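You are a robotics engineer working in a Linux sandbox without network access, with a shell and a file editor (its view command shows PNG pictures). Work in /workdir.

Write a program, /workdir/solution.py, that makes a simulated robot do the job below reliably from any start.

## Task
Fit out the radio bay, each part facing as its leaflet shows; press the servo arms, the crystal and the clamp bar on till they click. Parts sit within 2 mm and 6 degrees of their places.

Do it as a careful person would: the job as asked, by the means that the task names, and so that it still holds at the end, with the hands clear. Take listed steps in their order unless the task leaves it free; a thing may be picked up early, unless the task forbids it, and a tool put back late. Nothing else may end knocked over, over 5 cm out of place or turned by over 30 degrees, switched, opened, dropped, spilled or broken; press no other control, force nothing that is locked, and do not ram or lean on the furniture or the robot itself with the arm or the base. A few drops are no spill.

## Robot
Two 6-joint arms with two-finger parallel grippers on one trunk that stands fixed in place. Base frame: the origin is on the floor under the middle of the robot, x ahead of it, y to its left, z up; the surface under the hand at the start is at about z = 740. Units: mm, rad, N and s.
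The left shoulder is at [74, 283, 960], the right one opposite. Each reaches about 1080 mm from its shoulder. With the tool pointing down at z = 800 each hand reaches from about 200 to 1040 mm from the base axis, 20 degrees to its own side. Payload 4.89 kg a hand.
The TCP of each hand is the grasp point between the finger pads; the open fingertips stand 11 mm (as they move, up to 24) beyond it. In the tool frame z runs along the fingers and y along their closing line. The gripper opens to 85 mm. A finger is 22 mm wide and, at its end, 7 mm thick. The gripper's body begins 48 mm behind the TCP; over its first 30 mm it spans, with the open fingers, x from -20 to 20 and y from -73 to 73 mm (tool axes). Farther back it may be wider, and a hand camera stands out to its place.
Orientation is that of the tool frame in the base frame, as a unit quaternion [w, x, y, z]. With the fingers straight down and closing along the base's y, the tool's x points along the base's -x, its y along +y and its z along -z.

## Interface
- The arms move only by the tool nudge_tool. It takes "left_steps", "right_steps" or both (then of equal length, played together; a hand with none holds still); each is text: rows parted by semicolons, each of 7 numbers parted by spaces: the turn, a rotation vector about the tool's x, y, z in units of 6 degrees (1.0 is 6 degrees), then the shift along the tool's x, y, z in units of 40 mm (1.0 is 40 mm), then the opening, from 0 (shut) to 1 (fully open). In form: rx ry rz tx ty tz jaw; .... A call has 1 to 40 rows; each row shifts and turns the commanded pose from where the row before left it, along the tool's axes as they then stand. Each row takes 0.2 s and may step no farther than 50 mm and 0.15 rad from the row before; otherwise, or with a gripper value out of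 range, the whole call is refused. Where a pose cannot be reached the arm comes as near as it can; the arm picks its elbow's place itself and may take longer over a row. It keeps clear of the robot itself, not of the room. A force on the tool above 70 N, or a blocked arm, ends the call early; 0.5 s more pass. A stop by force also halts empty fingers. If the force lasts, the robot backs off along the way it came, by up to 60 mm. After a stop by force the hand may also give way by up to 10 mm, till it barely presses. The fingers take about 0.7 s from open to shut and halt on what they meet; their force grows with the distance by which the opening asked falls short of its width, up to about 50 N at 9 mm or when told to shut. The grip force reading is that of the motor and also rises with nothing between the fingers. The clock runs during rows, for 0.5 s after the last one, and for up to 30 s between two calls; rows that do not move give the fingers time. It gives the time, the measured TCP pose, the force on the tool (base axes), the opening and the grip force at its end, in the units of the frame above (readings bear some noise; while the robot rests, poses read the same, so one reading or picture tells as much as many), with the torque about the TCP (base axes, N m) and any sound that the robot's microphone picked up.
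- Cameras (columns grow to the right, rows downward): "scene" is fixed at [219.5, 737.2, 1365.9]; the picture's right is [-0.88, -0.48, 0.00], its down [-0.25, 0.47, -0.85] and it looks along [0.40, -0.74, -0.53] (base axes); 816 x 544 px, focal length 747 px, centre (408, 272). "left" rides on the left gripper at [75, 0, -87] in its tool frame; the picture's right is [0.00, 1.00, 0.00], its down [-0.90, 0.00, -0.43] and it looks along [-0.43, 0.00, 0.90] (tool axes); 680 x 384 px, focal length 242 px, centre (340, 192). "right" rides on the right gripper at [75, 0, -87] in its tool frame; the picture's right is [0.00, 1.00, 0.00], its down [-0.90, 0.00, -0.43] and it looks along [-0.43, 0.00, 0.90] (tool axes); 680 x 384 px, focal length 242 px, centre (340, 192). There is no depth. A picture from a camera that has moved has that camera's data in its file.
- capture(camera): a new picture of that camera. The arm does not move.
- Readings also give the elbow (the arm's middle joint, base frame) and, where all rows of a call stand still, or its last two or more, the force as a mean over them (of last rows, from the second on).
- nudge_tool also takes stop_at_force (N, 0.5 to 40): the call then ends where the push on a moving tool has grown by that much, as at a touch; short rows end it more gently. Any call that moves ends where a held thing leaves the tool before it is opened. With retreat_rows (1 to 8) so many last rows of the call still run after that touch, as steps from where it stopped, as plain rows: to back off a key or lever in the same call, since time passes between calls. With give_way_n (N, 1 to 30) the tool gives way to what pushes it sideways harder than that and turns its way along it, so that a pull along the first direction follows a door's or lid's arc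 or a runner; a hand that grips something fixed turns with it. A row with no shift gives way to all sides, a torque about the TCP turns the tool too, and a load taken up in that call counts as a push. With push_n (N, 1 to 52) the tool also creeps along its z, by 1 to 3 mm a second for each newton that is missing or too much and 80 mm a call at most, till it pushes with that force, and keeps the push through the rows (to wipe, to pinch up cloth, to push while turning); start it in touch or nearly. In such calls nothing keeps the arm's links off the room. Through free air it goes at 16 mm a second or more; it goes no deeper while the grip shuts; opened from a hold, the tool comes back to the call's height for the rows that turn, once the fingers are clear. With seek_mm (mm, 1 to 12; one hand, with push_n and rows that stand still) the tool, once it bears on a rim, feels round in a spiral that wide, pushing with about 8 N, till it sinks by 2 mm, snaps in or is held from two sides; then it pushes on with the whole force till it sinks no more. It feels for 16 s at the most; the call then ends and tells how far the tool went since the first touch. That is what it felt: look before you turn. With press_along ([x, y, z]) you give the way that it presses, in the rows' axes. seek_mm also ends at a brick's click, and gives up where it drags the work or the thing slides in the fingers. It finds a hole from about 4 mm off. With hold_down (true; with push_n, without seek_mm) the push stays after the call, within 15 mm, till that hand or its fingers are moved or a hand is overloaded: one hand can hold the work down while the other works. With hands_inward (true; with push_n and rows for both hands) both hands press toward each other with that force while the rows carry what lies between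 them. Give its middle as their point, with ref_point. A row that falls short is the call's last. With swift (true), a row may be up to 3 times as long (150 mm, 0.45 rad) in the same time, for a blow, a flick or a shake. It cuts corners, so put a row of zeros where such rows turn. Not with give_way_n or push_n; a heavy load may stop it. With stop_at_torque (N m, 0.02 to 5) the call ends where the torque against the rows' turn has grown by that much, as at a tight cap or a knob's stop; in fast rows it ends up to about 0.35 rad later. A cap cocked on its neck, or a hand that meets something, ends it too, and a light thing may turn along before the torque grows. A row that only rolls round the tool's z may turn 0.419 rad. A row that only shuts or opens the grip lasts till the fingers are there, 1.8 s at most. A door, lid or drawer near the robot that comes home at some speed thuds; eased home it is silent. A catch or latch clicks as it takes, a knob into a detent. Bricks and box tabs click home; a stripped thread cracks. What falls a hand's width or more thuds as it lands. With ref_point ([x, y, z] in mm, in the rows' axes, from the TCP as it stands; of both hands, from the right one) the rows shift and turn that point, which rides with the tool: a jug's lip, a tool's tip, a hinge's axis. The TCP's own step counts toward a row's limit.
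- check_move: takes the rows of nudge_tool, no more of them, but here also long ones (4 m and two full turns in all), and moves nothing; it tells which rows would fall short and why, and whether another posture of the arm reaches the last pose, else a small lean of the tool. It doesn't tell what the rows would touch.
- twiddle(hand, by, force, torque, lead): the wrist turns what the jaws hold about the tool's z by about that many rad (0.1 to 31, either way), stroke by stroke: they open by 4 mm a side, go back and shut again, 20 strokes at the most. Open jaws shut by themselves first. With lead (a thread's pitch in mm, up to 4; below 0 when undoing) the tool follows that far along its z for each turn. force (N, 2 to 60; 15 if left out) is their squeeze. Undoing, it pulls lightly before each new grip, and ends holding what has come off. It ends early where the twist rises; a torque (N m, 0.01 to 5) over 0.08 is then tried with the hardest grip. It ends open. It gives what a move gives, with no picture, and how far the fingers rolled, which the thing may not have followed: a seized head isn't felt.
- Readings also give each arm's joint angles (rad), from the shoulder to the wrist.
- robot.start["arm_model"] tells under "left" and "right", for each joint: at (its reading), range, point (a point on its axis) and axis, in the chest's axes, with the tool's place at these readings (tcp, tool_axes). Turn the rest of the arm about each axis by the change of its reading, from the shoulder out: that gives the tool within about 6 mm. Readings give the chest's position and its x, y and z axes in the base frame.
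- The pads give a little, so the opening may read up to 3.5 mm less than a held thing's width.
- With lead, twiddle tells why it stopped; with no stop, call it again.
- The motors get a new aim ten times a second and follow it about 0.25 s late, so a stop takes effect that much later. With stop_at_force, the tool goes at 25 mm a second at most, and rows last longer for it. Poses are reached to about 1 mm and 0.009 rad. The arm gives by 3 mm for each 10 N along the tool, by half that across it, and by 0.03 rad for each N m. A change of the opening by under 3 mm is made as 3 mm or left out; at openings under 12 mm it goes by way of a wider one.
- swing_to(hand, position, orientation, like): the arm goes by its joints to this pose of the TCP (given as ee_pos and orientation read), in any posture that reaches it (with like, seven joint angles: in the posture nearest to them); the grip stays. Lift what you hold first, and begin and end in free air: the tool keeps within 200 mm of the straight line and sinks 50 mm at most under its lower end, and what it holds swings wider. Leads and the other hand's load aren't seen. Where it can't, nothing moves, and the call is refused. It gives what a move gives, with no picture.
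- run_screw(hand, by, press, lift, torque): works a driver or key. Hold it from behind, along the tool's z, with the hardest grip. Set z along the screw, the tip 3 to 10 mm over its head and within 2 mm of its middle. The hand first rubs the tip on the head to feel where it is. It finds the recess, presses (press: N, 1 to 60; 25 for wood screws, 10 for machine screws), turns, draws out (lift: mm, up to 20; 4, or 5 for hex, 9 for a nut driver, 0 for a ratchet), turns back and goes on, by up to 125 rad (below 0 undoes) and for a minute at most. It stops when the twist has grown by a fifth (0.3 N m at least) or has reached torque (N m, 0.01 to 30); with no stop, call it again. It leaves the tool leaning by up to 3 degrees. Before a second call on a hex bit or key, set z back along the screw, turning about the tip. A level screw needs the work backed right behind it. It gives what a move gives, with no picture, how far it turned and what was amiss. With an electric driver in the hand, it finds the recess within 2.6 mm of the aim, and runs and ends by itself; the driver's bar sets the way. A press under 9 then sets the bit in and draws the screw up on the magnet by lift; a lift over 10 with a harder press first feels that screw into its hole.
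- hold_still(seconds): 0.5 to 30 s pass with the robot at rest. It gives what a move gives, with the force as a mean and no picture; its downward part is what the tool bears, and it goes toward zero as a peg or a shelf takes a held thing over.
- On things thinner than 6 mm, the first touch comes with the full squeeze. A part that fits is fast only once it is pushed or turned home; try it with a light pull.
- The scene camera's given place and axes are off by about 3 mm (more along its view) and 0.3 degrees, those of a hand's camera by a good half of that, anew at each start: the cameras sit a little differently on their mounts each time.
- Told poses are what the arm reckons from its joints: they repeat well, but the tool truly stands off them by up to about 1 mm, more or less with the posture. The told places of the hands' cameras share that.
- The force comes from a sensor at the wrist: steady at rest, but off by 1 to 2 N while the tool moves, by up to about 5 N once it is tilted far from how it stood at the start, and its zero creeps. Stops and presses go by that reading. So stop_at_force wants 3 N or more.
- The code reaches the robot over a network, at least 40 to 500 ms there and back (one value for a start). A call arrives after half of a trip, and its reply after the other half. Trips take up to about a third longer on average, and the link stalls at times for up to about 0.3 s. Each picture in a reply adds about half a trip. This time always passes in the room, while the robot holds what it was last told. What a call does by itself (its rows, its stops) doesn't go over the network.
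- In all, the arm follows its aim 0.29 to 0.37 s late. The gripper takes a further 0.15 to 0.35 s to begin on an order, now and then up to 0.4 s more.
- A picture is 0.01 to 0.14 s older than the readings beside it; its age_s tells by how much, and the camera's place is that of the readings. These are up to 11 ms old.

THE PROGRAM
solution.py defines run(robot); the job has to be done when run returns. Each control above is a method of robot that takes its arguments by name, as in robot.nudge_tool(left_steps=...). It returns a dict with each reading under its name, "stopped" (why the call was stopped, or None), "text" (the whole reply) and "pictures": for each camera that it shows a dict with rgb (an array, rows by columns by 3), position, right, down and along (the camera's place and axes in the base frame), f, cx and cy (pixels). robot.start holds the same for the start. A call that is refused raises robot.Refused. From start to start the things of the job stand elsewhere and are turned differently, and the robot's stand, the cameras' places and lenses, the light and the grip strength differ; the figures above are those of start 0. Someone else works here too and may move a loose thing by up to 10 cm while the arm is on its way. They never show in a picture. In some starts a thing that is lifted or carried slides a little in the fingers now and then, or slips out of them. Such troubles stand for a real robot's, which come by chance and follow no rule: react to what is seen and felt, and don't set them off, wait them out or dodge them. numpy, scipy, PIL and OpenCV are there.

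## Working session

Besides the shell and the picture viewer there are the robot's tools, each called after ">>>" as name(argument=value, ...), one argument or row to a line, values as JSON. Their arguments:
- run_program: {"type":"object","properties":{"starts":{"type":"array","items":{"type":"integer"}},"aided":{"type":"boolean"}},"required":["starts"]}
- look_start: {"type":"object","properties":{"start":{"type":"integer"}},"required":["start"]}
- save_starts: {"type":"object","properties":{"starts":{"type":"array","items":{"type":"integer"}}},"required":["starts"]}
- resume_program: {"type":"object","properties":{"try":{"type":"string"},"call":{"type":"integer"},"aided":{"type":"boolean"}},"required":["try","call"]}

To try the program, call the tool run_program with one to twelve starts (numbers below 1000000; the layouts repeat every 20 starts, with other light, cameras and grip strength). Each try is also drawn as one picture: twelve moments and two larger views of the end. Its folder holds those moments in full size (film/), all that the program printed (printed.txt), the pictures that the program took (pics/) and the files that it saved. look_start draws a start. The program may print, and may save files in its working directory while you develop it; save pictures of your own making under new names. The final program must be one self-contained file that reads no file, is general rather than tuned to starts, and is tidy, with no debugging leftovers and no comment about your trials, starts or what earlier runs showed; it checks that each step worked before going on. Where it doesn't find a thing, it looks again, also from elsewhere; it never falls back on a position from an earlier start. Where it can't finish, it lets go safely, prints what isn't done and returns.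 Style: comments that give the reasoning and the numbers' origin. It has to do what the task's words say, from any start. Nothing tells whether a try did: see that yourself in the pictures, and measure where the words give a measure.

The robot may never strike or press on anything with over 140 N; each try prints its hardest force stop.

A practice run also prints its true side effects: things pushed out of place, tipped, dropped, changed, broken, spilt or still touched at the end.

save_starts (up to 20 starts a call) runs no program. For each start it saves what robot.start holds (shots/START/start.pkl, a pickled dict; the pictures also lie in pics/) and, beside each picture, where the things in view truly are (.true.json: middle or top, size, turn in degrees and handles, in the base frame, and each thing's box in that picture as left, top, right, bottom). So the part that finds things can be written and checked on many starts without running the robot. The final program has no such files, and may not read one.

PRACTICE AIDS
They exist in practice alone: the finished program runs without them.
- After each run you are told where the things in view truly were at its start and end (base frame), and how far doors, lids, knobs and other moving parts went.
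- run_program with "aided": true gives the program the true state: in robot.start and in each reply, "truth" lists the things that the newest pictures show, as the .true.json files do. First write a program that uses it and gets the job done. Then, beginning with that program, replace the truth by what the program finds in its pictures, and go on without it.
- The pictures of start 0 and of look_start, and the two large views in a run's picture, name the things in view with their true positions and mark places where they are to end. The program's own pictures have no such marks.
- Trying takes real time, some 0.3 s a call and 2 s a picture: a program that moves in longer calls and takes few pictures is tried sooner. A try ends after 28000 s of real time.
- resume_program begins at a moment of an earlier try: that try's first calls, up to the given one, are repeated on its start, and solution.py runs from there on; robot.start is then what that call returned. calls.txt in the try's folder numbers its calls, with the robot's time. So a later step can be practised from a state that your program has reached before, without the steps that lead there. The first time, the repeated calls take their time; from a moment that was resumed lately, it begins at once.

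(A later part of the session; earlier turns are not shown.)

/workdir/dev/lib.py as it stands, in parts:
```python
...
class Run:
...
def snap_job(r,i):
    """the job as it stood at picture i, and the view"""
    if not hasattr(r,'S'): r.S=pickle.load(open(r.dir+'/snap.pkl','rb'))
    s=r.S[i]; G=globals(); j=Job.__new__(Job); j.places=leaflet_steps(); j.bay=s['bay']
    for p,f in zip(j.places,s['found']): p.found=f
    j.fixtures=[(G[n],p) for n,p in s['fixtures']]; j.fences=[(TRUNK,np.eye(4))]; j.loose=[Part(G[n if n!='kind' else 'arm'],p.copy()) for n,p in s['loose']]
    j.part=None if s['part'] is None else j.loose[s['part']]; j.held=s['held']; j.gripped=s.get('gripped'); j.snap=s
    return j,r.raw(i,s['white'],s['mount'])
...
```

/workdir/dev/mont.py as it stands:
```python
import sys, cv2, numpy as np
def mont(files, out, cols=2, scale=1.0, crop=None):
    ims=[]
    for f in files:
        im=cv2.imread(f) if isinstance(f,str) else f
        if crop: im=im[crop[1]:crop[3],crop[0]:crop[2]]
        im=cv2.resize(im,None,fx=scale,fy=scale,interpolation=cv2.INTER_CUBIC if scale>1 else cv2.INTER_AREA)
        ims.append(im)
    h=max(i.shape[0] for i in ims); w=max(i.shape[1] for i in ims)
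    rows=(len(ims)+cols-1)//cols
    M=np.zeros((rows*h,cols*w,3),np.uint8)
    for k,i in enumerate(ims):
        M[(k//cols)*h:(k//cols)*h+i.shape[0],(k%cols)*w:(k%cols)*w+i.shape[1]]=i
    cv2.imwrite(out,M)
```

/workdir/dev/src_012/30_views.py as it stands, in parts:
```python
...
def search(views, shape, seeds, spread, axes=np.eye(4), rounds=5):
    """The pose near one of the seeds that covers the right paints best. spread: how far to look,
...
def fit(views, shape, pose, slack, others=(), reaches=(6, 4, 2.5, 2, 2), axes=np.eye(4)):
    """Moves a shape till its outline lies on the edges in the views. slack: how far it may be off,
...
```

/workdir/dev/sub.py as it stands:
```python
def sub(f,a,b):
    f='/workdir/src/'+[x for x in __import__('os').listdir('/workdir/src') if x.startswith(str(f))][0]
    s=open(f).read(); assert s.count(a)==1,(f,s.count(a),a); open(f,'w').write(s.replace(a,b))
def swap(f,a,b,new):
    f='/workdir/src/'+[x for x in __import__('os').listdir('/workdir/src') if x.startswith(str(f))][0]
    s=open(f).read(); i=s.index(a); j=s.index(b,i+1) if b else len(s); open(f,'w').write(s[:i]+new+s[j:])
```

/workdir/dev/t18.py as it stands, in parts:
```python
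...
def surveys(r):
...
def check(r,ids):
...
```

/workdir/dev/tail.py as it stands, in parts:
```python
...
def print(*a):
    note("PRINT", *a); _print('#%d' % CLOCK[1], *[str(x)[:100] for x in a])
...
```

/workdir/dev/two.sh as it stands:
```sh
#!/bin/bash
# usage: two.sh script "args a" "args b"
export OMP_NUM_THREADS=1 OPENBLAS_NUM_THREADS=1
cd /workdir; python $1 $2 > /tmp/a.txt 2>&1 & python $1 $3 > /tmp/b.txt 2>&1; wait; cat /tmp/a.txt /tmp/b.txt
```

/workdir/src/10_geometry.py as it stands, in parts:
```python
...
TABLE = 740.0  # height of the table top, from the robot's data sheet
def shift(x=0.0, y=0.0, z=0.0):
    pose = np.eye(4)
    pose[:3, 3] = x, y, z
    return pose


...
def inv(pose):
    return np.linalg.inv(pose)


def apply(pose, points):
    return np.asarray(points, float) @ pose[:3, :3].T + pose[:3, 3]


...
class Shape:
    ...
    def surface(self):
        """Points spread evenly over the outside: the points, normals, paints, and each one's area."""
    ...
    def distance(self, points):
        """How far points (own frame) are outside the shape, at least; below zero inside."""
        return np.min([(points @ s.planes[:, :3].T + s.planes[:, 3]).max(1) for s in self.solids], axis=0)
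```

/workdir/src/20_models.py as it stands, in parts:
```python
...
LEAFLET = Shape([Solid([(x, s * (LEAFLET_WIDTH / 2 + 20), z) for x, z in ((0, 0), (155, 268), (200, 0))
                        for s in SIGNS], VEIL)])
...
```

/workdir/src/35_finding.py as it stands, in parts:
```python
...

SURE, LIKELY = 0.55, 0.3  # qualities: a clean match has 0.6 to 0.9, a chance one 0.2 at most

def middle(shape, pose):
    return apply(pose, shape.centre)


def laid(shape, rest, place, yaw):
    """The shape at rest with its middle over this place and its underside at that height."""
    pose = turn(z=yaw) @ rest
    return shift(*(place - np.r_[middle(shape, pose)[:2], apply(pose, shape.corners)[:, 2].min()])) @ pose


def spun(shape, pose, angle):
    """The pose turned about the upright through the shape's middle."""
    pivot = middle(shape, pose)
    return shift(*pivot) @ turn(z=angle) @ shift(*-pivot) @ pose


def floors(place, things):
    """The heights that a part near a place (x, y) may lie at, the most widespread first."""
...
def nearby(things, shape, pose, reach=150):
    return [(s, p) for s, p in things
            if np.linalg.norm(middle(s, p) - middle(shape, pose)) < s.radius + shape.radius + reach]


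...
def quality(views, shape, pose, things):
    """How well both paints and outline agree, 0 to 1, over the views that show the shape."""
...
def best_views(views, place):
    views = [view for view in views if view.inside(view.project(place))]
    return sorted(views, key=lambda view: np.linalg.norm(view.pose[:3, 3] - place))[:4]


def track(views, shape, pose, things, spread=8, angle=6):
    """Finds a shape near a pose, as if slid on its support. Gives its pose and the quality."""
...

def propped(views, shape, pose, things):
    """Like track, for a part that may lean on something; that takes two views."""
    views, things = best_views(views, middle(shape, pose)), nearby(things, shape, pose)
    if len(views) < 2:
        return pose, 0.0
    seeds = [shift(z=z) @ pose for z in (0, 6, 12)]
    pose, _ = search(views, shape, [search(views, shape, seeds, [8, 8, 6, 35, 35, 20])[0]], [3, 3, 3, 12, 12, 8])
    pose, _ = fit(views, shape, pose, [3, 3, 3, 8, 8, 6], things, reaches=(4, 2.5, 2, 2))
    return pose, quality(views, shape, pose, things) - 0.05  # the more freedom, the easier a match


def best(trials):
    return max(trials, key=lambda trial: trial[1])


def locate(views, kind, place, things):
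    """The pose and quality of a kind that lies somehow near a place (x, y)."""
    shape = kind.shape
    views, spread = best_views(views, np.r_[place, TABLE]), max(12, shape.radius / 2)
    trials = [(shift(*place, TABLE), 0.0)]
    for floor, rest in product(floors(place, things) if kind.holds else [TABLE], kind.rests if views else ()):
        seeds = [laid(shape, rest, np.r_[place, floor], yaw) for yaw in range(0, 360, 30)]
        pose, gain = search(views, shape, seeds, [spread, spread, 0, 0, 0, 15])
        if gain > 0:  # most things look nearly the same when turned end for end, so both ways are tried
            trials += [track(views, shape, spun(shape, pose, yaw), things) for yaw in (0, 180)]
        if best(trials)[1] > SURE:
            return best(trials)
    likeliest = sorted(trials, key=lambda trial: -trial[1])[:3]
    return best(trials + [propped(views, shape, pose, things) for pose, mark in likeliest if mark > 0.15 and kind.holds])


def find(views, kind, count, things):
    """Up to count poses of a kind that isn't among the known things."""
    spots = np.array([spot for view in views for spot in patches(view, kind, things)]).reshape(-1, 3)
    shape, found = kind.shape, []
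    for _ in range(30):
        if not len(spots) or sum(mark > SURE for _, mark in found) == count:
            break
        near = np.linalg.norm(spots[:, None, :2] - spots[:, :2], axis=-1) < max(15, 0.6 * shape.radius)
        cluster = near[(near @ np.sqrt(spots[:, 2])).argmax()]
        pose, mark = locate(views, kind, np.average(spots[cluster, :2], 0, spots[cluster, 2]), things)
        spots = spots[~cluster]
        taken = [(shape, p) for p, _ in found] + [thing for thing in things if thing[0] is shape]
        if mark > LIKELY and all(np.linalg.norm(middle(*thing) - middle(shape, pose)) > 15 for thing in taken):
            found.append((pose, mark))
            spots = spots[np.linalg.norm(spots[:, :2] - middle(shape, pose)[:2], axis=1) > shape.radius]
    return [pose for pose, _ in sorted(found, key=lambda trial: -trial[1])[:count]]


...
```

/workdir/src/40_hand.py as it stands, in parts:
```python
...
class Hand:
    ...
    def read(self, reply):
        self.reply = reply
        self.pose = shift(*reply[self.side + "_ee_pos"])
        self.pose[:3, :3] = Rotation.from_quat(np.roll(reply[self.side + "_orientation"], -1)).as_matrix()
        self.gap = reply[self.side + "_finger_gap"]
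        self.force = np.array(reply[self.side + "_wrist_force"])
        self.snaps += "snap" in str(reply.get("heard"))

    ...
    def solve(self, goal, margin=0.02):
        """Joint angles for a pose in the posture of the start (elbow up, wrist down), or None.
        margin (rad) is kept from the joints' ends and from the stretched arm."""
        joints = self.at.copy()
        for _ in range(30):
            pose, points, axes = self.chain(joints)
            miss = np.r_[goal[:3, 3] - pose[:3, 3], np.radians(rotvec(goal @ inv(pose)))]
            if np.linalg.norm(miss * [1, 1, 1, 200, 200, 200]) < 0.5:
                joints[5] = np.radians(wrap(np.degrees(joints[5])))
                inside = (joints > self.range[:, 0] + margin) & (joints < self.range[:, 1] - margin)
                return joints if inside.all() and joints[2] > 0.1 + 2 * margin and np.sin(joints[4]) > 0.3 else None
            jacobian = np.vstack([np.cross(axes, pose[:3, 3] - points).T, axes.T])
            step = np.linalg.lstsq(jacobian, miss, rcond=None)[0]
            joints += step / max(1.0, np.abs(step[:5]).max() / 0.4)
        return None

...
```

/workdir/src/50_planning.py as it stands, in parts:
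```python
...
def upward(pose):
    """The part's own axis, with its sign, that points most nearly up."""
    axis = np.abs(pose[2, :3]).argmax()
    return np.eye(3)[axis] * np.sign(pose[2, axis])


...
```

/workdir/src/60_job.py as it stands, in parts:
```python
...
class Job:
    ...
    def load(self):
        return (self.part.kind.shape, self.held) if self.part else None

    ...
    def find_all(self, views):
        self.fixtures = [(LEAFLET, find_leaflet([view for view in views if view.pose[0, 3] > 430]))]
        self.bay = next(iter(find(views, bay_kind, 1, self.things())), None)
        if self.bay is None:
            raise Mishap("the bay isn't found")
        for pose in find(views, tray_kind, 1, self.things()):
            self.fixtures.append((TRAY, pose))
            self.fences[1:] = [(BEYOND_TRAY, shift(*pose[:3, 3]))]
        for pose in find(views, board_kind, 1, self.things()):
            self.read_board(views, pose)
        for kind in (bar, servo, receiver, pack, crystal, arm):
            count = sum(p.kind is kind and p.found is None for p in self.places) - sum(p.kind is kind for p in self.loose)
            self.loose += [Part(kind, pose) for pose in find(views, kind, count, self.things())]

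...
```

View /workdir/dev/m2.png

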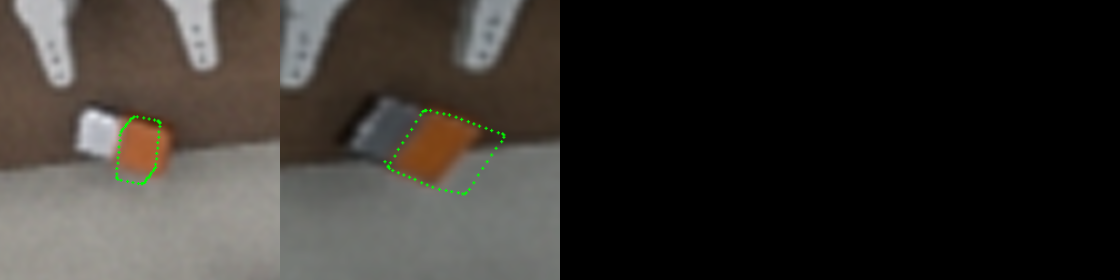

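View /workdir/dev/m1.png

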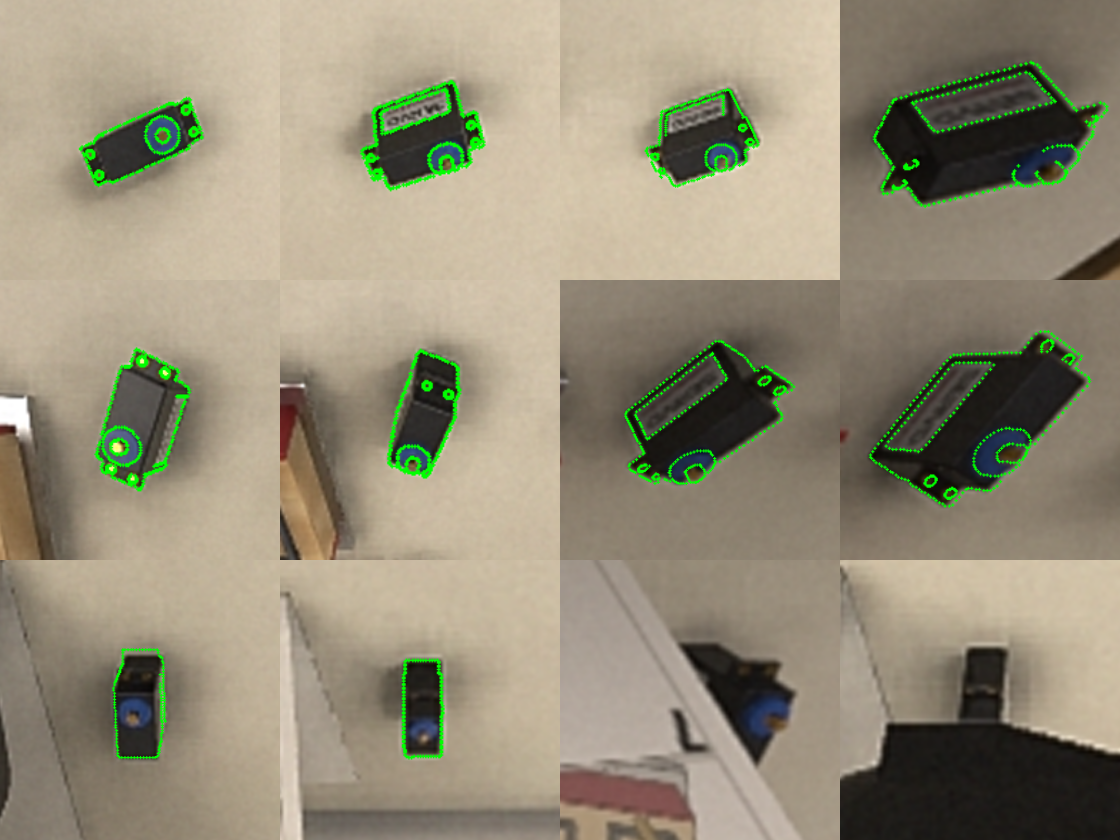

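```bash
cd /workdir && cat > /tmp/e.py <<'E'
exec(open('/workdir/dev/sub.py').read())
swap(35,'def propped(','def best(', '''def rests(shape, pose, things):
    """1 for a pose that touches the table or a thing, less the more it is sunk in them or afloat
    beyond the 1.5 mm that measuring explains."""
    points = apply(pose, shape.surface[0])
    gap = min([points[:, 2].min() - TABLE] + [s.distance(apply(inv(p), points)).min() for s, p in things if s is not LEAFLET])
    return 0.85 ** max(abs(gap) - 1.5, 0)


def propped(views, shape, pose, things):
    """Like track, for a part that may lean on something; that takes two views."""
    views, things = best_views(views, middle(shape, pose)), nearby(things, shape, pose)
    if len(views) < 2:
        return pose, 0.0
    seeds = [shift(z=z) @ pose for z in (0, 6, 12)]
    pose, _ = search(views, shape, [search(views, shape, seeds, [8, 8, 6, 35, 35, 20])[0]], [3, 3, 3, 12, 12, 8])
    pose, _ = fit(views, shape, pose, [3, 3, 3, 8, 8, 6], things, reaches=(4, 2.5, 2, 2))
    # The more freedom, the easier a match, so this one has to be clearly better than one that lies flat.
    return pose, 0.85 * quality(views, shape, pose, things) * rests(shape, pose, things)


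''')
swap(35,'def locate(','def find(', '''def locate(views, kind, place, things):
    """The pose and quality of a kind that lies somehow near a place (x, y)."""
    shape = kind.shape
    views, spread = best_views(views, np.r_[place, TABLE]), max(12, shape.radius / 2)
    trials = [(shift(*place, TABLE), 0.0)]
    for floor, rest in product(floors(place, things) if kind.holds else [TABLE], kind.rests if views else ()):
        seeds = [laid(shape, rest, np.r_[place, floor], yaw) for yaw in range(0, 360, 30)]
        pose, gain = search(views, shape, seeds, [spread, spread, 0, 0, 0, 15])
        for yaw in (0, 180) if gain > 0 else ():  # most things look nearly the same end for end
            found, mark = track(views, shape, spun(shape, pose, yaw), things)
            trials.append((found, mark * rests(shape, found, things) if kind.holds else mark))
            note("trial", kind.name, floor, upward(found), middle(shape, found), mark, trials[-1][1])
        if best(trials)[1] > CLEAN:
            return best(trials)
    likeliest = sorted(trials, key=lambda trial: -trial[1])[:3]
    trials += [propped(views, shape, pose, things) for pose, mark in likeliest if mark > 0.15 and kind.holds]
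    note("propped", [(middle(shape, p), p[2, :3], m) for p, m in trials[-3:]])
    return best(trials)


''')
sub(35,'SURE, LIKELY = 0.55, 0.3  #','CLEAN, SURE, LIKELY = 0.7, 0.55, 0.3  #')
E
python /tmp/e.py; cat > dev/t20.py <<'E'
import sys; args=sys.argv[1:]; sys.argv=['x']
exec(open('/workdir/dev/t18.py').read())
for a in args:
    tag,n,name=a.split(':')
    last=[None]
    def note(*x):
        if x[0]=='trial': last[0]=x[1]
        if last[0] and name in last[0] and x[0] in('trial','propped'):
            if x[0]=='propped':
                for y in x[1]: print('   propped',y[0],y[1],'%.2f'%y[2])
            elif x[-2]>0.2: print('  ',*['%.2f'%y if isinstance(y,float) else y for y in x[2:]])
    r=Run(tag); ids=surveys(r)[int(n)]; print(a); print(check(r,ids)[0])
E
dev/two.sh dev/t20.py "start212:1:crystal start212:2:crystal start212:4:crystal" "start204:0:servo start209:0:crystal"
```

```text
start212:1:crystal
   747.65 [-1. -0. -0.] [508.3 137.2 751.2] 0.41 0.41
   747.65 [-1. -0. -0.] [503.39 150.14 751.2 ] 0.23 0.23
   747.65 [0. 0. 1.] [502.68 134.44 759.05] 0.31 0.31
   747.65 [0. 0. 1.] [502.7  134.57 759.05] 0.30 0.30
   747.65 [0. 1. 0.] [509.44 139.15 754.25] 0.30 0.30
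   747.65 [-0. -0. -1.] [506.67 145.99 759.05] 0.38 0.38
   747.65 [-0. -0. -1.] [506.67 145.99 759.05] 0.37 0.37
   740.00 [-1. -0. -0.] [511.99 138.89 743.55] 0.43 0.30
   740.00 [-1. -0. -0.] [507.43 144.13 743.55] 0.37 0.26
   740.00 [0. 0. 1.] [505.35 142.89 751.4 ] 0.50 0.35
   740.00 [0. 0. 1.] [505.37 142.89 751.4 ] 0.49 0.34
   740.00 [0. 1. 0.] [511.09 143.64 746.6 ] 0.44 0.30
   740.00 [0. 1. 0.] [503.1  150.53 746.6 ] 0.25 0.17
   740.00 [-0. -0. -1.] [509.2  153.78 751.4 ] 0.30 0.21
   740.00 [-0. -0. -1.] [509.22 153.78 751.4 ] 0.30 0.20
   propped [508.99 138.64 750.07] [-0.8  -0.56  0.19] 0.26
   propped [507.77 147.77 751.62] [ 0.95 -0.06 -0.31] 0.26
   propped [508.7  147.11 752.74] [-0.83  0.24 -0.51] 0.20
   propped [ 677.81 -144.87  751.4 ] [0. 0. 1.] 0.00
 crystal e[ 4. -1.  0.] tilt 90/90 at [504.0, 138.0, 751.0] q0.41; 14s
start212:2:crystal
   747.65 [-1. -0. -0.] [506.81 145.16 751.2 ] 0.39 0.39
   747.65 [0. 0. 1.] [498.9  135.02 759.05] 0.36 0.36
   747.65 [0. 0. 1.] [498.89 135.04 759.05] 0.34 0.34
   747.65 [0. 1. 0.] [506.79 144.24 754.25] 0.37 0.37
   747.65 [-0. -0. -1.] [502.98 146.6  759.05] 0.27 0.27
   747.65 [-0. -0. -1.] [502.93 146.66 759.05] 0.23 0.23
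   propped [506.76 144.96 751.5 ] [-0.96  0.22  0.18] 0.33
   propped [505.61 143.18 751.19] [-0.43  0.86  0.27] 0.26
   propped [500.86 138.21 750.88] [0.83 0.28 0.47] 0.38
   propped [603.43   7.51 751.4 ] [0. 0. 1.] 0.00
 crystal e[7. 7. 0.] tilt 90/90 at [500.0, 138.0, 751.0] q0.39; 10s
start212:4:crystal
   740.00 [-1. -0. -0.] [422.95 191.79 743.55] 0.63 0.63
   740.00 [-1. -0. -0.] [416.55 199.7  743.55] 0.50 0.50
   740.00 [0. 0. 1.] [414.29 187.06 751.4 ] 0.28 0.28
   740.00 [0. 0. 1.] [414.4  186.79 751.4 ] 0.26 0.26
   740.00 [0. 1. 0.] [424.29 196.07 746.6 ] 0.48 0.48
   740.00 [0. 1. 0.] [414.52 193.67 746.6 ] 0.28 0.28
   740.00 [-0. -0. -1.] [420.09 196.29 751.4 ] 0.28 0.28
   740.00 [-0. -0. -1.] [420.09 196.26 751.4 ] 0.27 0.27
   propped [423.21 191.92 742.43] [-1.    0.06  0.05] 0.53
   propped [418.49 200.57 740.49] [-0.71  0.6   0.38] 0.14
   propped [423.92 199.08 743.11] [ 0.89  0.41 -0.18] 0.40
 crystal e[-1. -7.  1.] tilt 90/90 at [424.0, 199.0, 743.0] q0.63; 21s
start204:0:servo
   740.00 [0. 0. 1.] [668.76 128.   762.5 ] 0.73 0.73
   740.00 [0. 0. 1.] [668.72 128.03 762.5 ] 0.43 0.43
   740.00 [0. 0. 1.] [671.84 240.01 762.5 ] 0.77 0.77
   740.00 [0. 0. 1.] [671.86 239.96 762.5 ] 0.51 0.51
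   propped [739.7  374.02 762.5 ] [0. 0. 1.] 0.00
   740.00 [0. 0. 1.] [873.96 178.85 762.5 ] 0.51 0.51
   740.00 [0. 0. 1.] [873.25 176.58 762.5 ] 0.28 0.28
   740.00 [-1. -0. -0.] [873.42 170.29 750.1 ] 0.28 0.28
   740.00 [0. 1. 0.] [867.15 175.9  766.9 ] 0.23 0.23
   740.00 [0. 1. 0.] [862.23 172.43 766.9 ] 0.32 0.32
   740.00 [-0. -1. -0.] [856.53 174.51 766.9 ] 0.26 0.26
   740.00 [-0. -0. -1.] [867.23 177.79 762.5 ] 0.29 0.29
   740.00 [-0. -0. -1.] [867.32 177.93 762.5 ] 0.27 0.27
   propped [873.38 174.87 763.64] [-0.42 -0.06  0.91] 0.35
   propped [870.88 174.   763.39] [0.7  0.7  0.14] 0.14
   propped [876.01 182.13 753.04] [-0.01  0.16 -0.99] 0.20
   propped [647.6  527.55 762.5 ] [0. 0. 1.] 0.00
   propped [705.09 -87.1  762.5 ] [0. 0. 1.] 0.00
   propped [574.72 526.84 762.5 ] [0. 0. 1.] 0.00
   propped [774.1 -52.8 762.5] [0. 0. 1.] 0.00
   propped [ 906.77 -494.86  766.9 ] [-0. -1. -0.] 0.06
   propped [ 922.89 -500.94  762.5 ] [-0.  0. -1.] 0.07
   propped [ 922.46 -503.45  762.5 ] [-0. -0. -1.] 0.06
   propped [969.99 374.61 762.5 ] [0. 0. 1.] 0.00
   propped [528.33 373.98 762.5 ] [0. 0. 1.] 0.00
   propped [939.48 589.62 762.5 ] [0. 0. 1.] 0.00
   propped [829.81 558.15 762.5 ] [0. 0. 1.] 0.00
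   propped [ 873.05 -553.95  762.5 ] [0. 0. 1.] 0.00
   740.00 [-1. -0. -0.] [ 724.23 -632.35  750.1 ] 0.21 0.21
   740.00 [-1. -0. -0.] [ 723.08 -642.01  750.1 ] 0.41 0.41
   740.00 [1. 0. 0.] [ 723.24 -634.3   750.1 ] 0.22 0.22
   740.00 [1. 0. 0.] [ 723.19 -641.91  750.1 ] 0.42 0.42
   740.00 [-0. -0. -1.] [ 712.28 -618.48  762.5 ] 0.24 0.24
   740.00 [-0. -0. -1.] [ 712.3  -618.54  762.5 ] 0.23 0.23
   propped [ 723.19 -641.91  750.1 ] [ 1.  0. -0.] 0.00
   propped [ 723.08 -642.01  750.1 ] [-1.  0. -0.] 0.00
   propped [ 698.46 -611.73  765.59] [-0.11 -0.43 -0.9 ] 0.18
   propped [910.68 531.26 762.5 ] [0. 0. 1.] 0.00
   propped [601.68 371.2  762.5 ] [0. 0. 1.] 0.00
   propped [ 704.96 -124.58  762.5 ] [0. 0. 1.] 0.00
   propped [ 590.03 -385.79  762.5 ] [0. 0. 1.] 0.00
   propped [726.32 582.96 762.5 ] [0. 0. 1.] 0.00
   propped [ 617.39 -133.1   762.5 ] [0. 0. 1.] 0.00
   propped [ 642.67 -382.81  762.5 ] [0. 0. 1.] 0.00
   propped [869.52 519.21 762.5 ] [0. 0. 1.] 0.00
   propped [871.61 539.3  762.5 ] [0. 0. 1.] 0.00
   propped [517.67 547.86 762.5 ] [0. 0. 1.] 0.00
   propped [ 609.24 -167.04  762.5 ] [0. 0. 1.] 0.00
   propped [706.77 535.15 762.5 ] [0. 0. 1.] 0.00
   propped [711.62 -48.55 762.5 ] [0. 0. 1.] 0.00
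   propped [ 699.72 -167.21  762.5 ] [0. 0. 1.] 0.00
   propped [ 500.97 -463.81  762.5 ] [0. 0. 1.] 0.00
 servo e[-2. -3.  0.] tilt 0/0 at [876.0, 182.0, 762.0] q0.51; 37s
start209:0:crystal
   740.00 [-1. -0. -0.] [589.84 211.07 743.55] 0.32 0.32
   740.00 [-1. -0. -0.] [579.41 214.54 743.55] 0.51 0.35
   740.00 [0. 0. 1.] [579.92 211.41 751.4 ] 0.46 0.39
   740.00 [0. 0. 1.] [579.88 211.33 751.4 ] 0.45 0.35
   740.00 [0. 1. 0.] [588.87 207.41 746.6 ] 0.43 0.43
   740.00 [0. 1. 0.] [584.25 218.25 746.6 ] 0.40 0.34
   747.65 [-1. -0. -0.] [588.79 208.01 751.2 ] 0.41 0.41
   747.65 [-1. -0. -0.] [580.14 215.67 751.2 ] 0.30 0.30
   747.65 [0. 1. 0.] [587.03 207.18 754.25] 0.30 0.30
   747.65 [0. 1. 0.] [579.21 214.58 754.25] 0.22 0.22
   747.65 [-0. -0. -1.] [583.7  211.64 759.05] 0.21 0.21
   747.65 [-0. -0. -1.] [583.69 211.6  759.05] 0.21 0.21
   propped [587.38 208.89 748.77] [-0.86  0.47  0.22] 0.44
   propped [587.14 208.87 747.82] [-0.96  0.01  0.28] 0.46
   propped [586.36 209.02 749.75] [-0.93  0.27  0.25] 0.45
   propped [ 683.86 -557.25  751.4 ] [0. 0. 1.] 0.00
   propped [ 634.64 -548.23  751.4 ] [0. 0. 1.] 0.00
   propped [ 636.8  -568.72  751.4 ] [-0. -0. -1.] 0.06
   propped [ 629.07 -568.93  751.4 ] [-0. -0. -1.] 0.05
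   propped [ 681.18 -534.26  751.4 ] [0. 0. 1.] 0.00
   propped [ 732.19 -583.16  751.4 ] [0. 0. 1.] 0.00
   propped [ 655.14 -537.89  751.4 ] [0. 0. 1.] 0.00
   propped [ 672.35 -577.02  751.4 ] [0. 0. 1.] 0.00
   propped [ 627.63 -561.81  751.4 ] [0. 0. 1.] 0.00
   propped [ 636.67 -567.18  751.4 ] [ 0.  0. -1.] 0.07
   propped [ 636.23 -567.15  751.4 ] [ 0.  0. -1.] 0.07
   propped [ 652.16 -577.95  751.4 ] [0. 0. 1.] 0.00
   propped [ 637.36 -567.83  751.4 ] [ 0.  0. -1.] 0.08
   propped [ 636.66 -568.29  751.4 ] [-0. -0. -1.] 0.07
 27s
```

```bash
cd /workdir && cat > /tmp/e.py <<'E'
exec(open('/workdir/dev/sub.py').read())
swap(35,'def locate(','def find(', '''def locate(views, kind, place, things):
    """The pose and quality of a kind that lies somehow near a place (x, y)."""
    shape = kind.shape
    views, spread = best_views(views, np.r_[place, TABLE]), max(12, shape.radius / 2)
    trials = [(shift(*place, TABLE), 0.0)]
    for floor, rest in product(floors(place, things) if kind.holds else [TABLE], kind.rests if views else ()):
        # Paints alone hardly tell which way a thing points, so the outline picks among four ways.
        ways = [search(views, shape, [laid(shape, rest, np.r_[place, floor], way + yaw) for yaw in (-30, 0, 30)],
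                       [spread, spread, 0, 0, 0, 15]) for way in (0, 90, 180, 270)]
        for pose, gain in ways:
            if gain > 0.5 * best(ways)[1]:
                pose, mark = track(views, shape, pose, things)
                trials.append((pose, mark * rests(shape, pose, things) if kind.holds else mark))
                note("trial", kind.name, floor, upward(pose), middle(shape, pose), mark, trials[-1][1])
        if best(trials)[1] > CLEAN:
            return best(trials)
    likeliest = sorted(trials, key=lambda trial: -trial[1])[:3]
    trials += [propped(views, shape, pose, things) for pose, mark in likeliest if mark > 0.15 and kind.holds]
    note("propped", [(middle(shape, p), p[2, :3], m) for p, m in trials[-3:] if m > 0.2])
    return best(trials)


''')
sub(60,"for pose in find(views, kind, count, self.things())]","for pose in find(views, kind, count, self.things() + self.fences)]")
sub(35,"for _ in range(30):","for _ in range(20):")
E
python /tmp/e.py; sed -i 's/j.fences=\[(TRUNK,np.eye(4))\]/j.fences=[(TRUNK,np.eye(4))]/' dev/lib.py; dev/two.sh dev/t20.py "start212:1:crystal start212:2:crystal start212:4:crystal" "start204:0:servo start209:0:crystal"
```

```text
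start212:1:crystal
   747.65 [-1. -0. -0.] [503.92 138.03 751.2 ] 0.60 0.60
   747.65 [-1. -0. -0.] [508.52 137.11 751.2 ] 0.41 0.41
   747.65 [-1. -0. -0.] [509.97 138.39 751.2 ] 0.42 0.42
   747.65 [-1. -0. -0.] [508.28 147.6  751.2 ] 0.42 0.42
   747.65 [0. 0. 1.] [502.37 133.31 759.05] 0.22 0.22
   747.65 [0. 0. 1.] [502.48 133.45 759.05] 0.23 0.23
   747.65 [0. 0. 1.] [502.25 132.84 759.05] 0.26 0.26
   747.65 [0. 0. 1.] [502.67 134.09 759.05] 0.29 0.29
   747.65 [0. 1. 0.] [508.91 147.62 754.25] 0.35 0.35
   747.65 [0. 1. 0.] [507.95 137.11 754.25] 0.36 0.36
   747.65 [0. 1. 0.] [509.36 138.91 754.25] 0.31 0.31
   747.65 [-0. -0. -1.] [506.68 146.07 759.05] 0.38 0.38
   747.65 [-0. -0. -1.] [506.69 146.05 759.05] 0.38 0.38
   747.65 [-0. -0. -1.] [506.88 146.62 759.05] 0.33 0.33
   747.65 [-0. -0. -1.] [506.69 146.03 759.05] 0.36 0.36
   740.00 [-1. -0. -0.] [512.17 138.82 743.55] 0.44 0.30
   740.00 [-1. -0. -0.] [512.15 138.86 743.55] 0.45 0.31
   740.00 [0. 0. 1.] [505.26 141.52 751.4 ] 0.41 0.29
   740.00 [0. 0. 1.] [505.39 143.08 751.4 ] 0.47 0.33
   740.00 [0. 0. 1.] [505.35 142.15 751.4 ] 0.44 0.31
   740.00 [0. 0. 1.] [505.28 141.73 751.4 ] 0.45 0.31
   740.00 [0. 1. 0.] [510.54 146.42 746.6 ] 0.33 0.23
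   740.00 [0. 1. 0.] [506.69 137.11 746.6 ] 0.55 0.38
   740.00 [0. 1. 0.] [511.62 142.66 746.6 ] 0.50 0.35
   740.00 [0. 1. 0.] [511.07 143.59 746.6 ] 0.44 0.31
   740.00 [-0. -0. -1.] [509.2  154.28 751.4 ] 0.31 0.21
   740.00 [-0. -0. -1.] [509.16 153.75 751.4 ] 0.29 0.20
   740.00 [-0. -0. -1.] [509.2  153.85 751.4 ] 0.30 0.20
   740.00 [-0. -0. -1.] [509.16 153.68 751.4 ] 0.28 0.20
   propped [504.41 137.94 750.73] [-0.99  0.17  0.05] 0.53
   propped [509.2  138.74 749.91] [-0.81 -0.57  0.17] 0.27
 20s
start212:2:crystal
   747.65 [-1. -0. -0.] [500.29 138.71 751.2 ] 0.71 0.71
   747.65 [-1. -0. -0.] [500.28 138.74 751.2 ] 0.72 0.72
   747.65 [-1. -0. -0.] [507.17 146.17 751.2 ] 0.36 0.36
   747.65 [-1. -0. -0.] [506.98 147.59 751.2 ] 0.33 0.33
 11s
start212:4:crystal
   740.00 [-1. -0. -0.] [415.75 192.12 743.55] 0.48 0.48
   740.00 [-1. -0. -0.] [422.96 191.79 743.55] 0.63 0.63
   740.00 [-1. -0. -0.] [423.37 198.58 743.55] 0.78 0.78
   740.00 [-1. -0. -0.] [423.35 198.57 743.55] 0.78 0.78
 20s
start204:0:servo
   740.00 [0. 0. 1.] [668.72 128.03 762.5 ] 0.42 0.42
   740.00 [0. 0. 1.] [668.76 128.   762.5 ] 0.73 0.73
   740.00 [0. 0. 1.] [668.76 128.   762.5 ] 0.73 0.73
   740.00 [0. 0. 1.] [671.83 240.01 762.5 ] 0.77 0.77
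   740.00 [0. 0. 1.] [671.82 240.02 762.5 ] 0.77 0.77
   740.00 [0. 0. 1.] [671.86 239.96 762.5 ] 0.50 0.50
   740.00 [0. 0. 1.] [874.82 182.17 762.5 ] 0.70 0.70
   740.00 [0. 0. 1.] [873.42 187.03 762.5 ] 0.25 0.25
   740.00 [-1. -0. -0.] [874.81 175.65 750.1 ] 0.26 0.26
   740.00 [0. 1. 0.] [867.18 175.91 766.9 ] 0.23 0.23
   740.00 [0. 1. 0.] [867.19 175.95 766.9 ] 0.23 0.23
   740.00 [-0. -1. -0.] [856.57 174.56 766.9 ] 0.26 0.26
   740.00 [-0. -1. -0.] [865.14 175.58 766.9 ] 0.22 0.22
   740.00 [-0. -1. -0.] [865.04 171.36 766.9 ] 0.20 0.20
   740.00 [-0. -1. -0.] [856.98 173.83 766.9 ] 0.27 0.27
   740.00 [-0. -0. -1.] [869.15 177.79 762.5 ] 0.24 0.24
   740.00 [-0. -0. -1.] [867.13 177.8  762.5 ] 0.28 0.28
   propped [875.76 182.04 760.72] [-0.01  0.02  1.  ] 0.55
   propped [876.6  181.26 753.74] [-0.06  0.22 -0.97] 0.28
 23s
start209:0:crystal
   740.00 [-1. -0. -0.] [589.02 209.23 743.55] 0.36 0.34
   740.00 [-1. -0. -0.] [589.64 210.25 743.55] 0.33 0.31
   740.00 [-1. -0. -0.] [585.62 218.25 743.55] 0.32 0.28
   740.00 [0. 0. 1.] [579.95 211.3  751.4 ] 0.45 0.35
   740.00 [0. 0. 1.] [581.07 211.07 751.4 ] 0.33 0.29
   740.00 [0. 0. 1.] [580.05 211.4  751.4 ] 0.45 0.38
   740.00 [0. 0. 1.] [581.46 211.02 751.4 ] 0.29 0.25
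   740.00 [0. 1. 0.] [584.79 218.27 746.6 ] 0.35 0.35
   740.00 [0. 1. 0.] [588.87 207.4  746.6 ] 0.44 0.44
   740.00 [0. 1. 0.] [589.16 209.23 746.6 ] 0.38 0.38
   747.65 [-1. -0. -0.] [588.75 208.02 751.2 ] 0.41 0.41
   747.65 [-1. -0. -0.] [588.79 207.89 751.2 ] 0.40 0.40
   747.65 [-1. -0. -0.] [586.82 215.29 751.2 ] 0.39 0.39
   747.65 [0. 1. 0.] [581.63 215.83 754.25] 0.36 0.36
   747.65 [0. 1. 0.] [587.09 207.24 754.25] 0.30 0.30
   747.65 [0. 1. 0.] [587.05 207.45 754.25] 0.29 0.29
   747.65 [-0. -0. -1.] [581.84 211.16 759.05] 0.24 0.24
   747.65 [-0. -0. -1.] [582.44 211.69 759.05] 0.20 0.20
   747.65 [-0. -0. -1.] [582.18 211.47 759.05] 0.20 0.20
   propped [587.8  209.05 750.74] [-0.63  0.76  0.16] 0.43
   propped [587.24 209.31 748.79] [-0.93  0.23  0.3 ] 0.47
   propped [587.23 209.35 748.76] [-0.93  0.23  0.3 ] 0.47
 32s
```

```bash
cd /workdir && grep -h "PRINT\|HEARD thud" runs/01[1-4]*/notes.txt | cut -c1-170 | head -60; for d in runs/01[2-4]*; do [ -f $d/notes.txt ] && echo $d $(grep -c PRINT $d/notes.txt); done
```

```text
#125 285s PRINT servo arm: the servo arm isn't home
#160 390s PRINT servo arm: the right hand was stopped: stopped in row 7 (right hand): the force on the tool changed by as much as was asked; the commanded pose now lies o
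#161 393s PRINT servo arm: no clear way for the right hand
#162 394s PRINT servo arm: no clear way for the right hand
#163 396s PRINT servo arm: no clear way for the right hand
#164 397s PRINT servo arm: no clear way for the right hand
#165 398s PRINT servo arm: no clear way for the right hand
#166 400s PRINT servo arm: no clear way for the right hand
#185 404s PRINT crystal: the crystal isn't in the fingers as it should be
#282 616s PRINT The radio bay is fitted out.
#117 261s PRINT servo arm: the servo arm isn't home
#161 353s PRINT servo arm: the servo arm isn't home
#229 496s PRINT servo arm: the servo arm isn't home
#267 558s PRINT servo arm: there is no way to take the servo arm
#305 648s PRINT servo arm: there is no way to take the servo arm
#346 773s PRINT servo arm: the servo arm isn't where it was
#384 834s PRINT servo arm: there is no way to take the servo arm
#452 1019s PRINT servo arm: there is no way to take the servo arm
#466 1045s PRINT servo arm: there is no way to take the servo arm
#504 1134s PRINT servo arm: there is no way to take the servo arm
#542 1224s PRINT servo arm: there is no way to take the servo arm
#580 1314s PRINT servo arm: there is no way to take the servo arm
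#618 1404s PRINT servo arm: there is no way to take the servo arm
#656 1492s PRINT servo arm: no servo arm is found
#694 1581s PRINT servo arm: there is no way to take the servo arm
#696 1616s PRINT Not done: servo arm, servo arm, receiver, crystal, pack, clamp bar
#202 412s PRINT crystal: the left hand was stopped: stopped in row 3 (left hand): the force on the tool changed by as much as was asked; the commanded pose now lies on th
#262 545s PRINT crystal: the crystal isn't home
#308 652s PRINT crystal: the crystal isn't in the fingers as it should be
#346 713s PRINT crystal: there is no way to take the crystal
#384 801s PRINT crystal: there is no way to take the crystal
#422 879s PRINT crystal: there is no way to take the crystal
#460 965s PRINT crystal: there is no way to take the crystal
#498 1054s PRINT crystal: there is no way to take the crystal
#500 1089s PRINT Not done: crystal, pack, clamp bar
#230 421s PRINT The radio bay is fitted out.
#41 96s PRINT servo: the left hand was stopped: stopped in row 4 (left hand): the force on the tool changed by as much as was asked; the commanded pose now lies on the ro
#137 283s PRINT servo arm: the servo arm isn't home
#173 386s PRINT servo arm: the left hand was stopped: stopped in row 3 (left hand): the force on the tool changed by as much as was asked; the commanded pose now lies on 
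#224 500s PRINT servo arm: the servo arm isn't where it was
#276 612s PRINT servo arm: the left hand was stopped: stopped in row 3 (left hand): the force on the tool changed by as much as was asked; the commanded pose now lies on 
#349 760s PRINT servo arm: the servo arm isn't home
#425 937s PRINT servo arm: the left hand was stopped: stopped in row 5 (left hand): the force on the tool changed by as much as was asked; the commanded pose now lies on 
#463 993s PRINT servo arm: there is no way to take the servo arm
#501 1077s PRINT servo arm: there is no way to take the servo arm
#503 1111s PRINT Not done: servo arm, servo arm, receiver, crystal, pack, clamp bar
#265 660s PRINT The radio bay is fitted out.
#150 310s PRINT crystal: there is no way to take the crystal
#244 532s PRINT The radio bay is fitted out.
#206 416s PRINT crystal: the right hand was stopped: stopped in row 2 (right hand): the force on the tool passed its limit at 70 N (the readings are from after the stop);
#220 439s PRINT crystal: no crystal is found
#258 509s PRINT crystal: no crystal is found
#296 590s PRINT crystal: no crystal is found
#334 671s PRINT crystal: no crystal is found
#372 748s PRINT crystal: no crystal is found
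#410 821s PRINT crystal: no crystal is found
#448 895s PRINT crystal: no crystal is found
#450 914s PRINT Not done: pack, clamp bar
#176 378s PRINT Trouble with a servo arm: the servo arm isn't home.
#234 499s PRINT Trouble with a receiver: the receiver isn't where it was.
runs/012_start202 8
runs/012_start203 2
runs/012_start204 16
runs/012_start205 9
runs/012_start206 1
runs/012_start207 10
runs/012_start208 1
runs/012_start209 2
runs/012_start210 9
runs/014_start204 3
runs/014_start207 2
runs/014_start211 1
runs/014_start212 5
runs/014_start213 1
```

```bash
cd /workdir && grep "PRINT" runs/014*/notes.txt | cut -c1-230; python - <<'E'
import pickle,glob,numpy as np
for d in sorted(glob.glob('/workdir/runs/01[1-4]*/log.pkl')):
    st,log=pickle.load(open(d,'rb'))
    for i,(n,kw,r) in enumerate(log):
        if r.get('stopped') and ('left the' in r['stopped'] or 'held' in r['stopped']):
            side='left' if 'left_steps' in kw else 'right'
            print(d[14:26],i,len(kw[side+'_steps'].split(';')),r[side+'_ee_pos'],r[side+'_finger_gap'],r['stopped'][:100])
E
```

```text
runs/014_start204/notes.txt:#176 378s PRINT Trouble with a servo arm: the servo arm isn't home.
runs/014_start204/notes.txt:#234 499s PRINT Trouble with a receiver: the receiver isn't where it was.
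runs/014_start204/notes.txt:#365 771s PRINT The radio bay is fitted out.
runs/014_start207/notes.txt:#212 403s PRINT Trouble with a crystal: the left hand was stopped: stopped in row 7 (left hand): the held thing left the tool; the commanded pose is now the measured one.
runs/014_start207/notes.txt:#322 602s PRINT Not done: servo arm
runs/014_start211/notes.txt:#246 488s PRINT The radio bay is fitted out.
runs/014_start212/notes.txt:#41 78s PRINT Trouble with a servo: the right hand was stopped: stopped in row 6 (right hand): the held thing left the tool; the commanded pose is now the measured one.
runs/014_start212/notes.txt:#221 427s PRINT Trouble with a crystal: the fingers have missed the crystal.
runs/014_start212/notes.txt:#243 476s PRINT Trouble with a crystal: the fingers have missed the crystal.
runs/014_start212/notes.txt:#290 569s PRINT Trouble with a crystal: the left hand was stopped: stopped in row 9 (left hand): the held thing left the tool; the commanded pose is now the measured one.
runs/014_start212/notes.txt:#428 824s PRINT The radio bay is fitted out.
runs/014_start213/notes.txt:#250 508s PRINT The radio bay is fitted out.
011_start200 48 4 [730.8, -16.4, 807.8] 20.0 stopped in row 4 (left hand): it sank and bears again, or is held from two sides; the commanded pose
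012_start204 48 4 [711.3, -120.7, 809.0] 20.0 stopped in row 4 (right hand): it sank and bears again, or is held from two sides; the commanded pos
012_start204 445 4 [722.3, -76.5, 825.0] 11.5 stopped in row 4 (right hand): it sank and bears again, or is held from two sides; the commanded pos
012_start207 29 4 [772.2, 7.7, 811.2] 20.1 stopped in row 4 (left hand): it sank and bears again, or is held from two sides; the commanded pose
012_start207 37 4 [771.7, 8.2, 811.4] 20.1 stopped in row 4 (left hand): it sank and bears again, or is held from two sides; the commanded pose
012_start207 418 4 [771.4, 7.9, 825.6] 11.5 stopped in row 4 (left hand): it sank and bears again, or is held from two sides; the commanded pose
012_start208 250 4 [698.9, 24.6, 841.8] 13.9 stopped in row 4 (right hand): it sank and bears again, or is held from two sides; the commanded pos
014_start204 85 4 [708.2, -166.1, 810.3] 20.0 stopped in row 4 (right hand): it sank and bears again, or is held from two sides; the commanded pos
014_start204 106 4 [723.2, -74.7, 825.5] 11.5 stopped in row 4 (right hand): it sank and bears again, or is held from two sides; the commanded pos
014_start204 160 4 [719.7, -164.7, 825.5] 11.5 stopped in row 4 (right hand): it sank and bears again, or is held from two sides; the commanded pos
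014_start207 87 4 [782.4, 9.2, 825.4] 11.5 stopped in row 4 (left hand): it sank and bears again, or is held from two sides; the commanded pose
014_start207 97 4 [779.6, 7.6, 824.7] 11.5 stopped in row 4 (left hand): it sank and bears again, or is held from two sides; the commanded pose
014_start207 143 4 [781.0, -81.4, 825.6] 11.5 stopped in row 4 (right hand): it sank and bears again, or is held from two sides; the commanded pos
014_start207 212 13 [600.4, 88.1, 872.6] 0.0 stopped in row 7 (left hand): the held thing left the tool; the commanded pose is now the measured o
014_start207 286 4 [770.8, 117.1, 817.8] 28.8 stopped in row 4 (left hand): it sank and bears again, or is held from two sides; the commanded pose
014_start212 41 14 [588.9, 75.7, 887.0] 0.0 stopped in row 6 (right hand): the held thing left the tool; the commanded pose is now the measured 
014_start212 290 21 [535.3, 144.9, 868.0] 0.0 stopped in row 9 (left hand): the held thing left the tool; the commanded pose is now the measured o
014_start213 125 4 [674.6, -111.6, 825.9] 11.6 stopped in row 4 (right hand): it sank and bears again, or is held from two sides; the commanded pos
```

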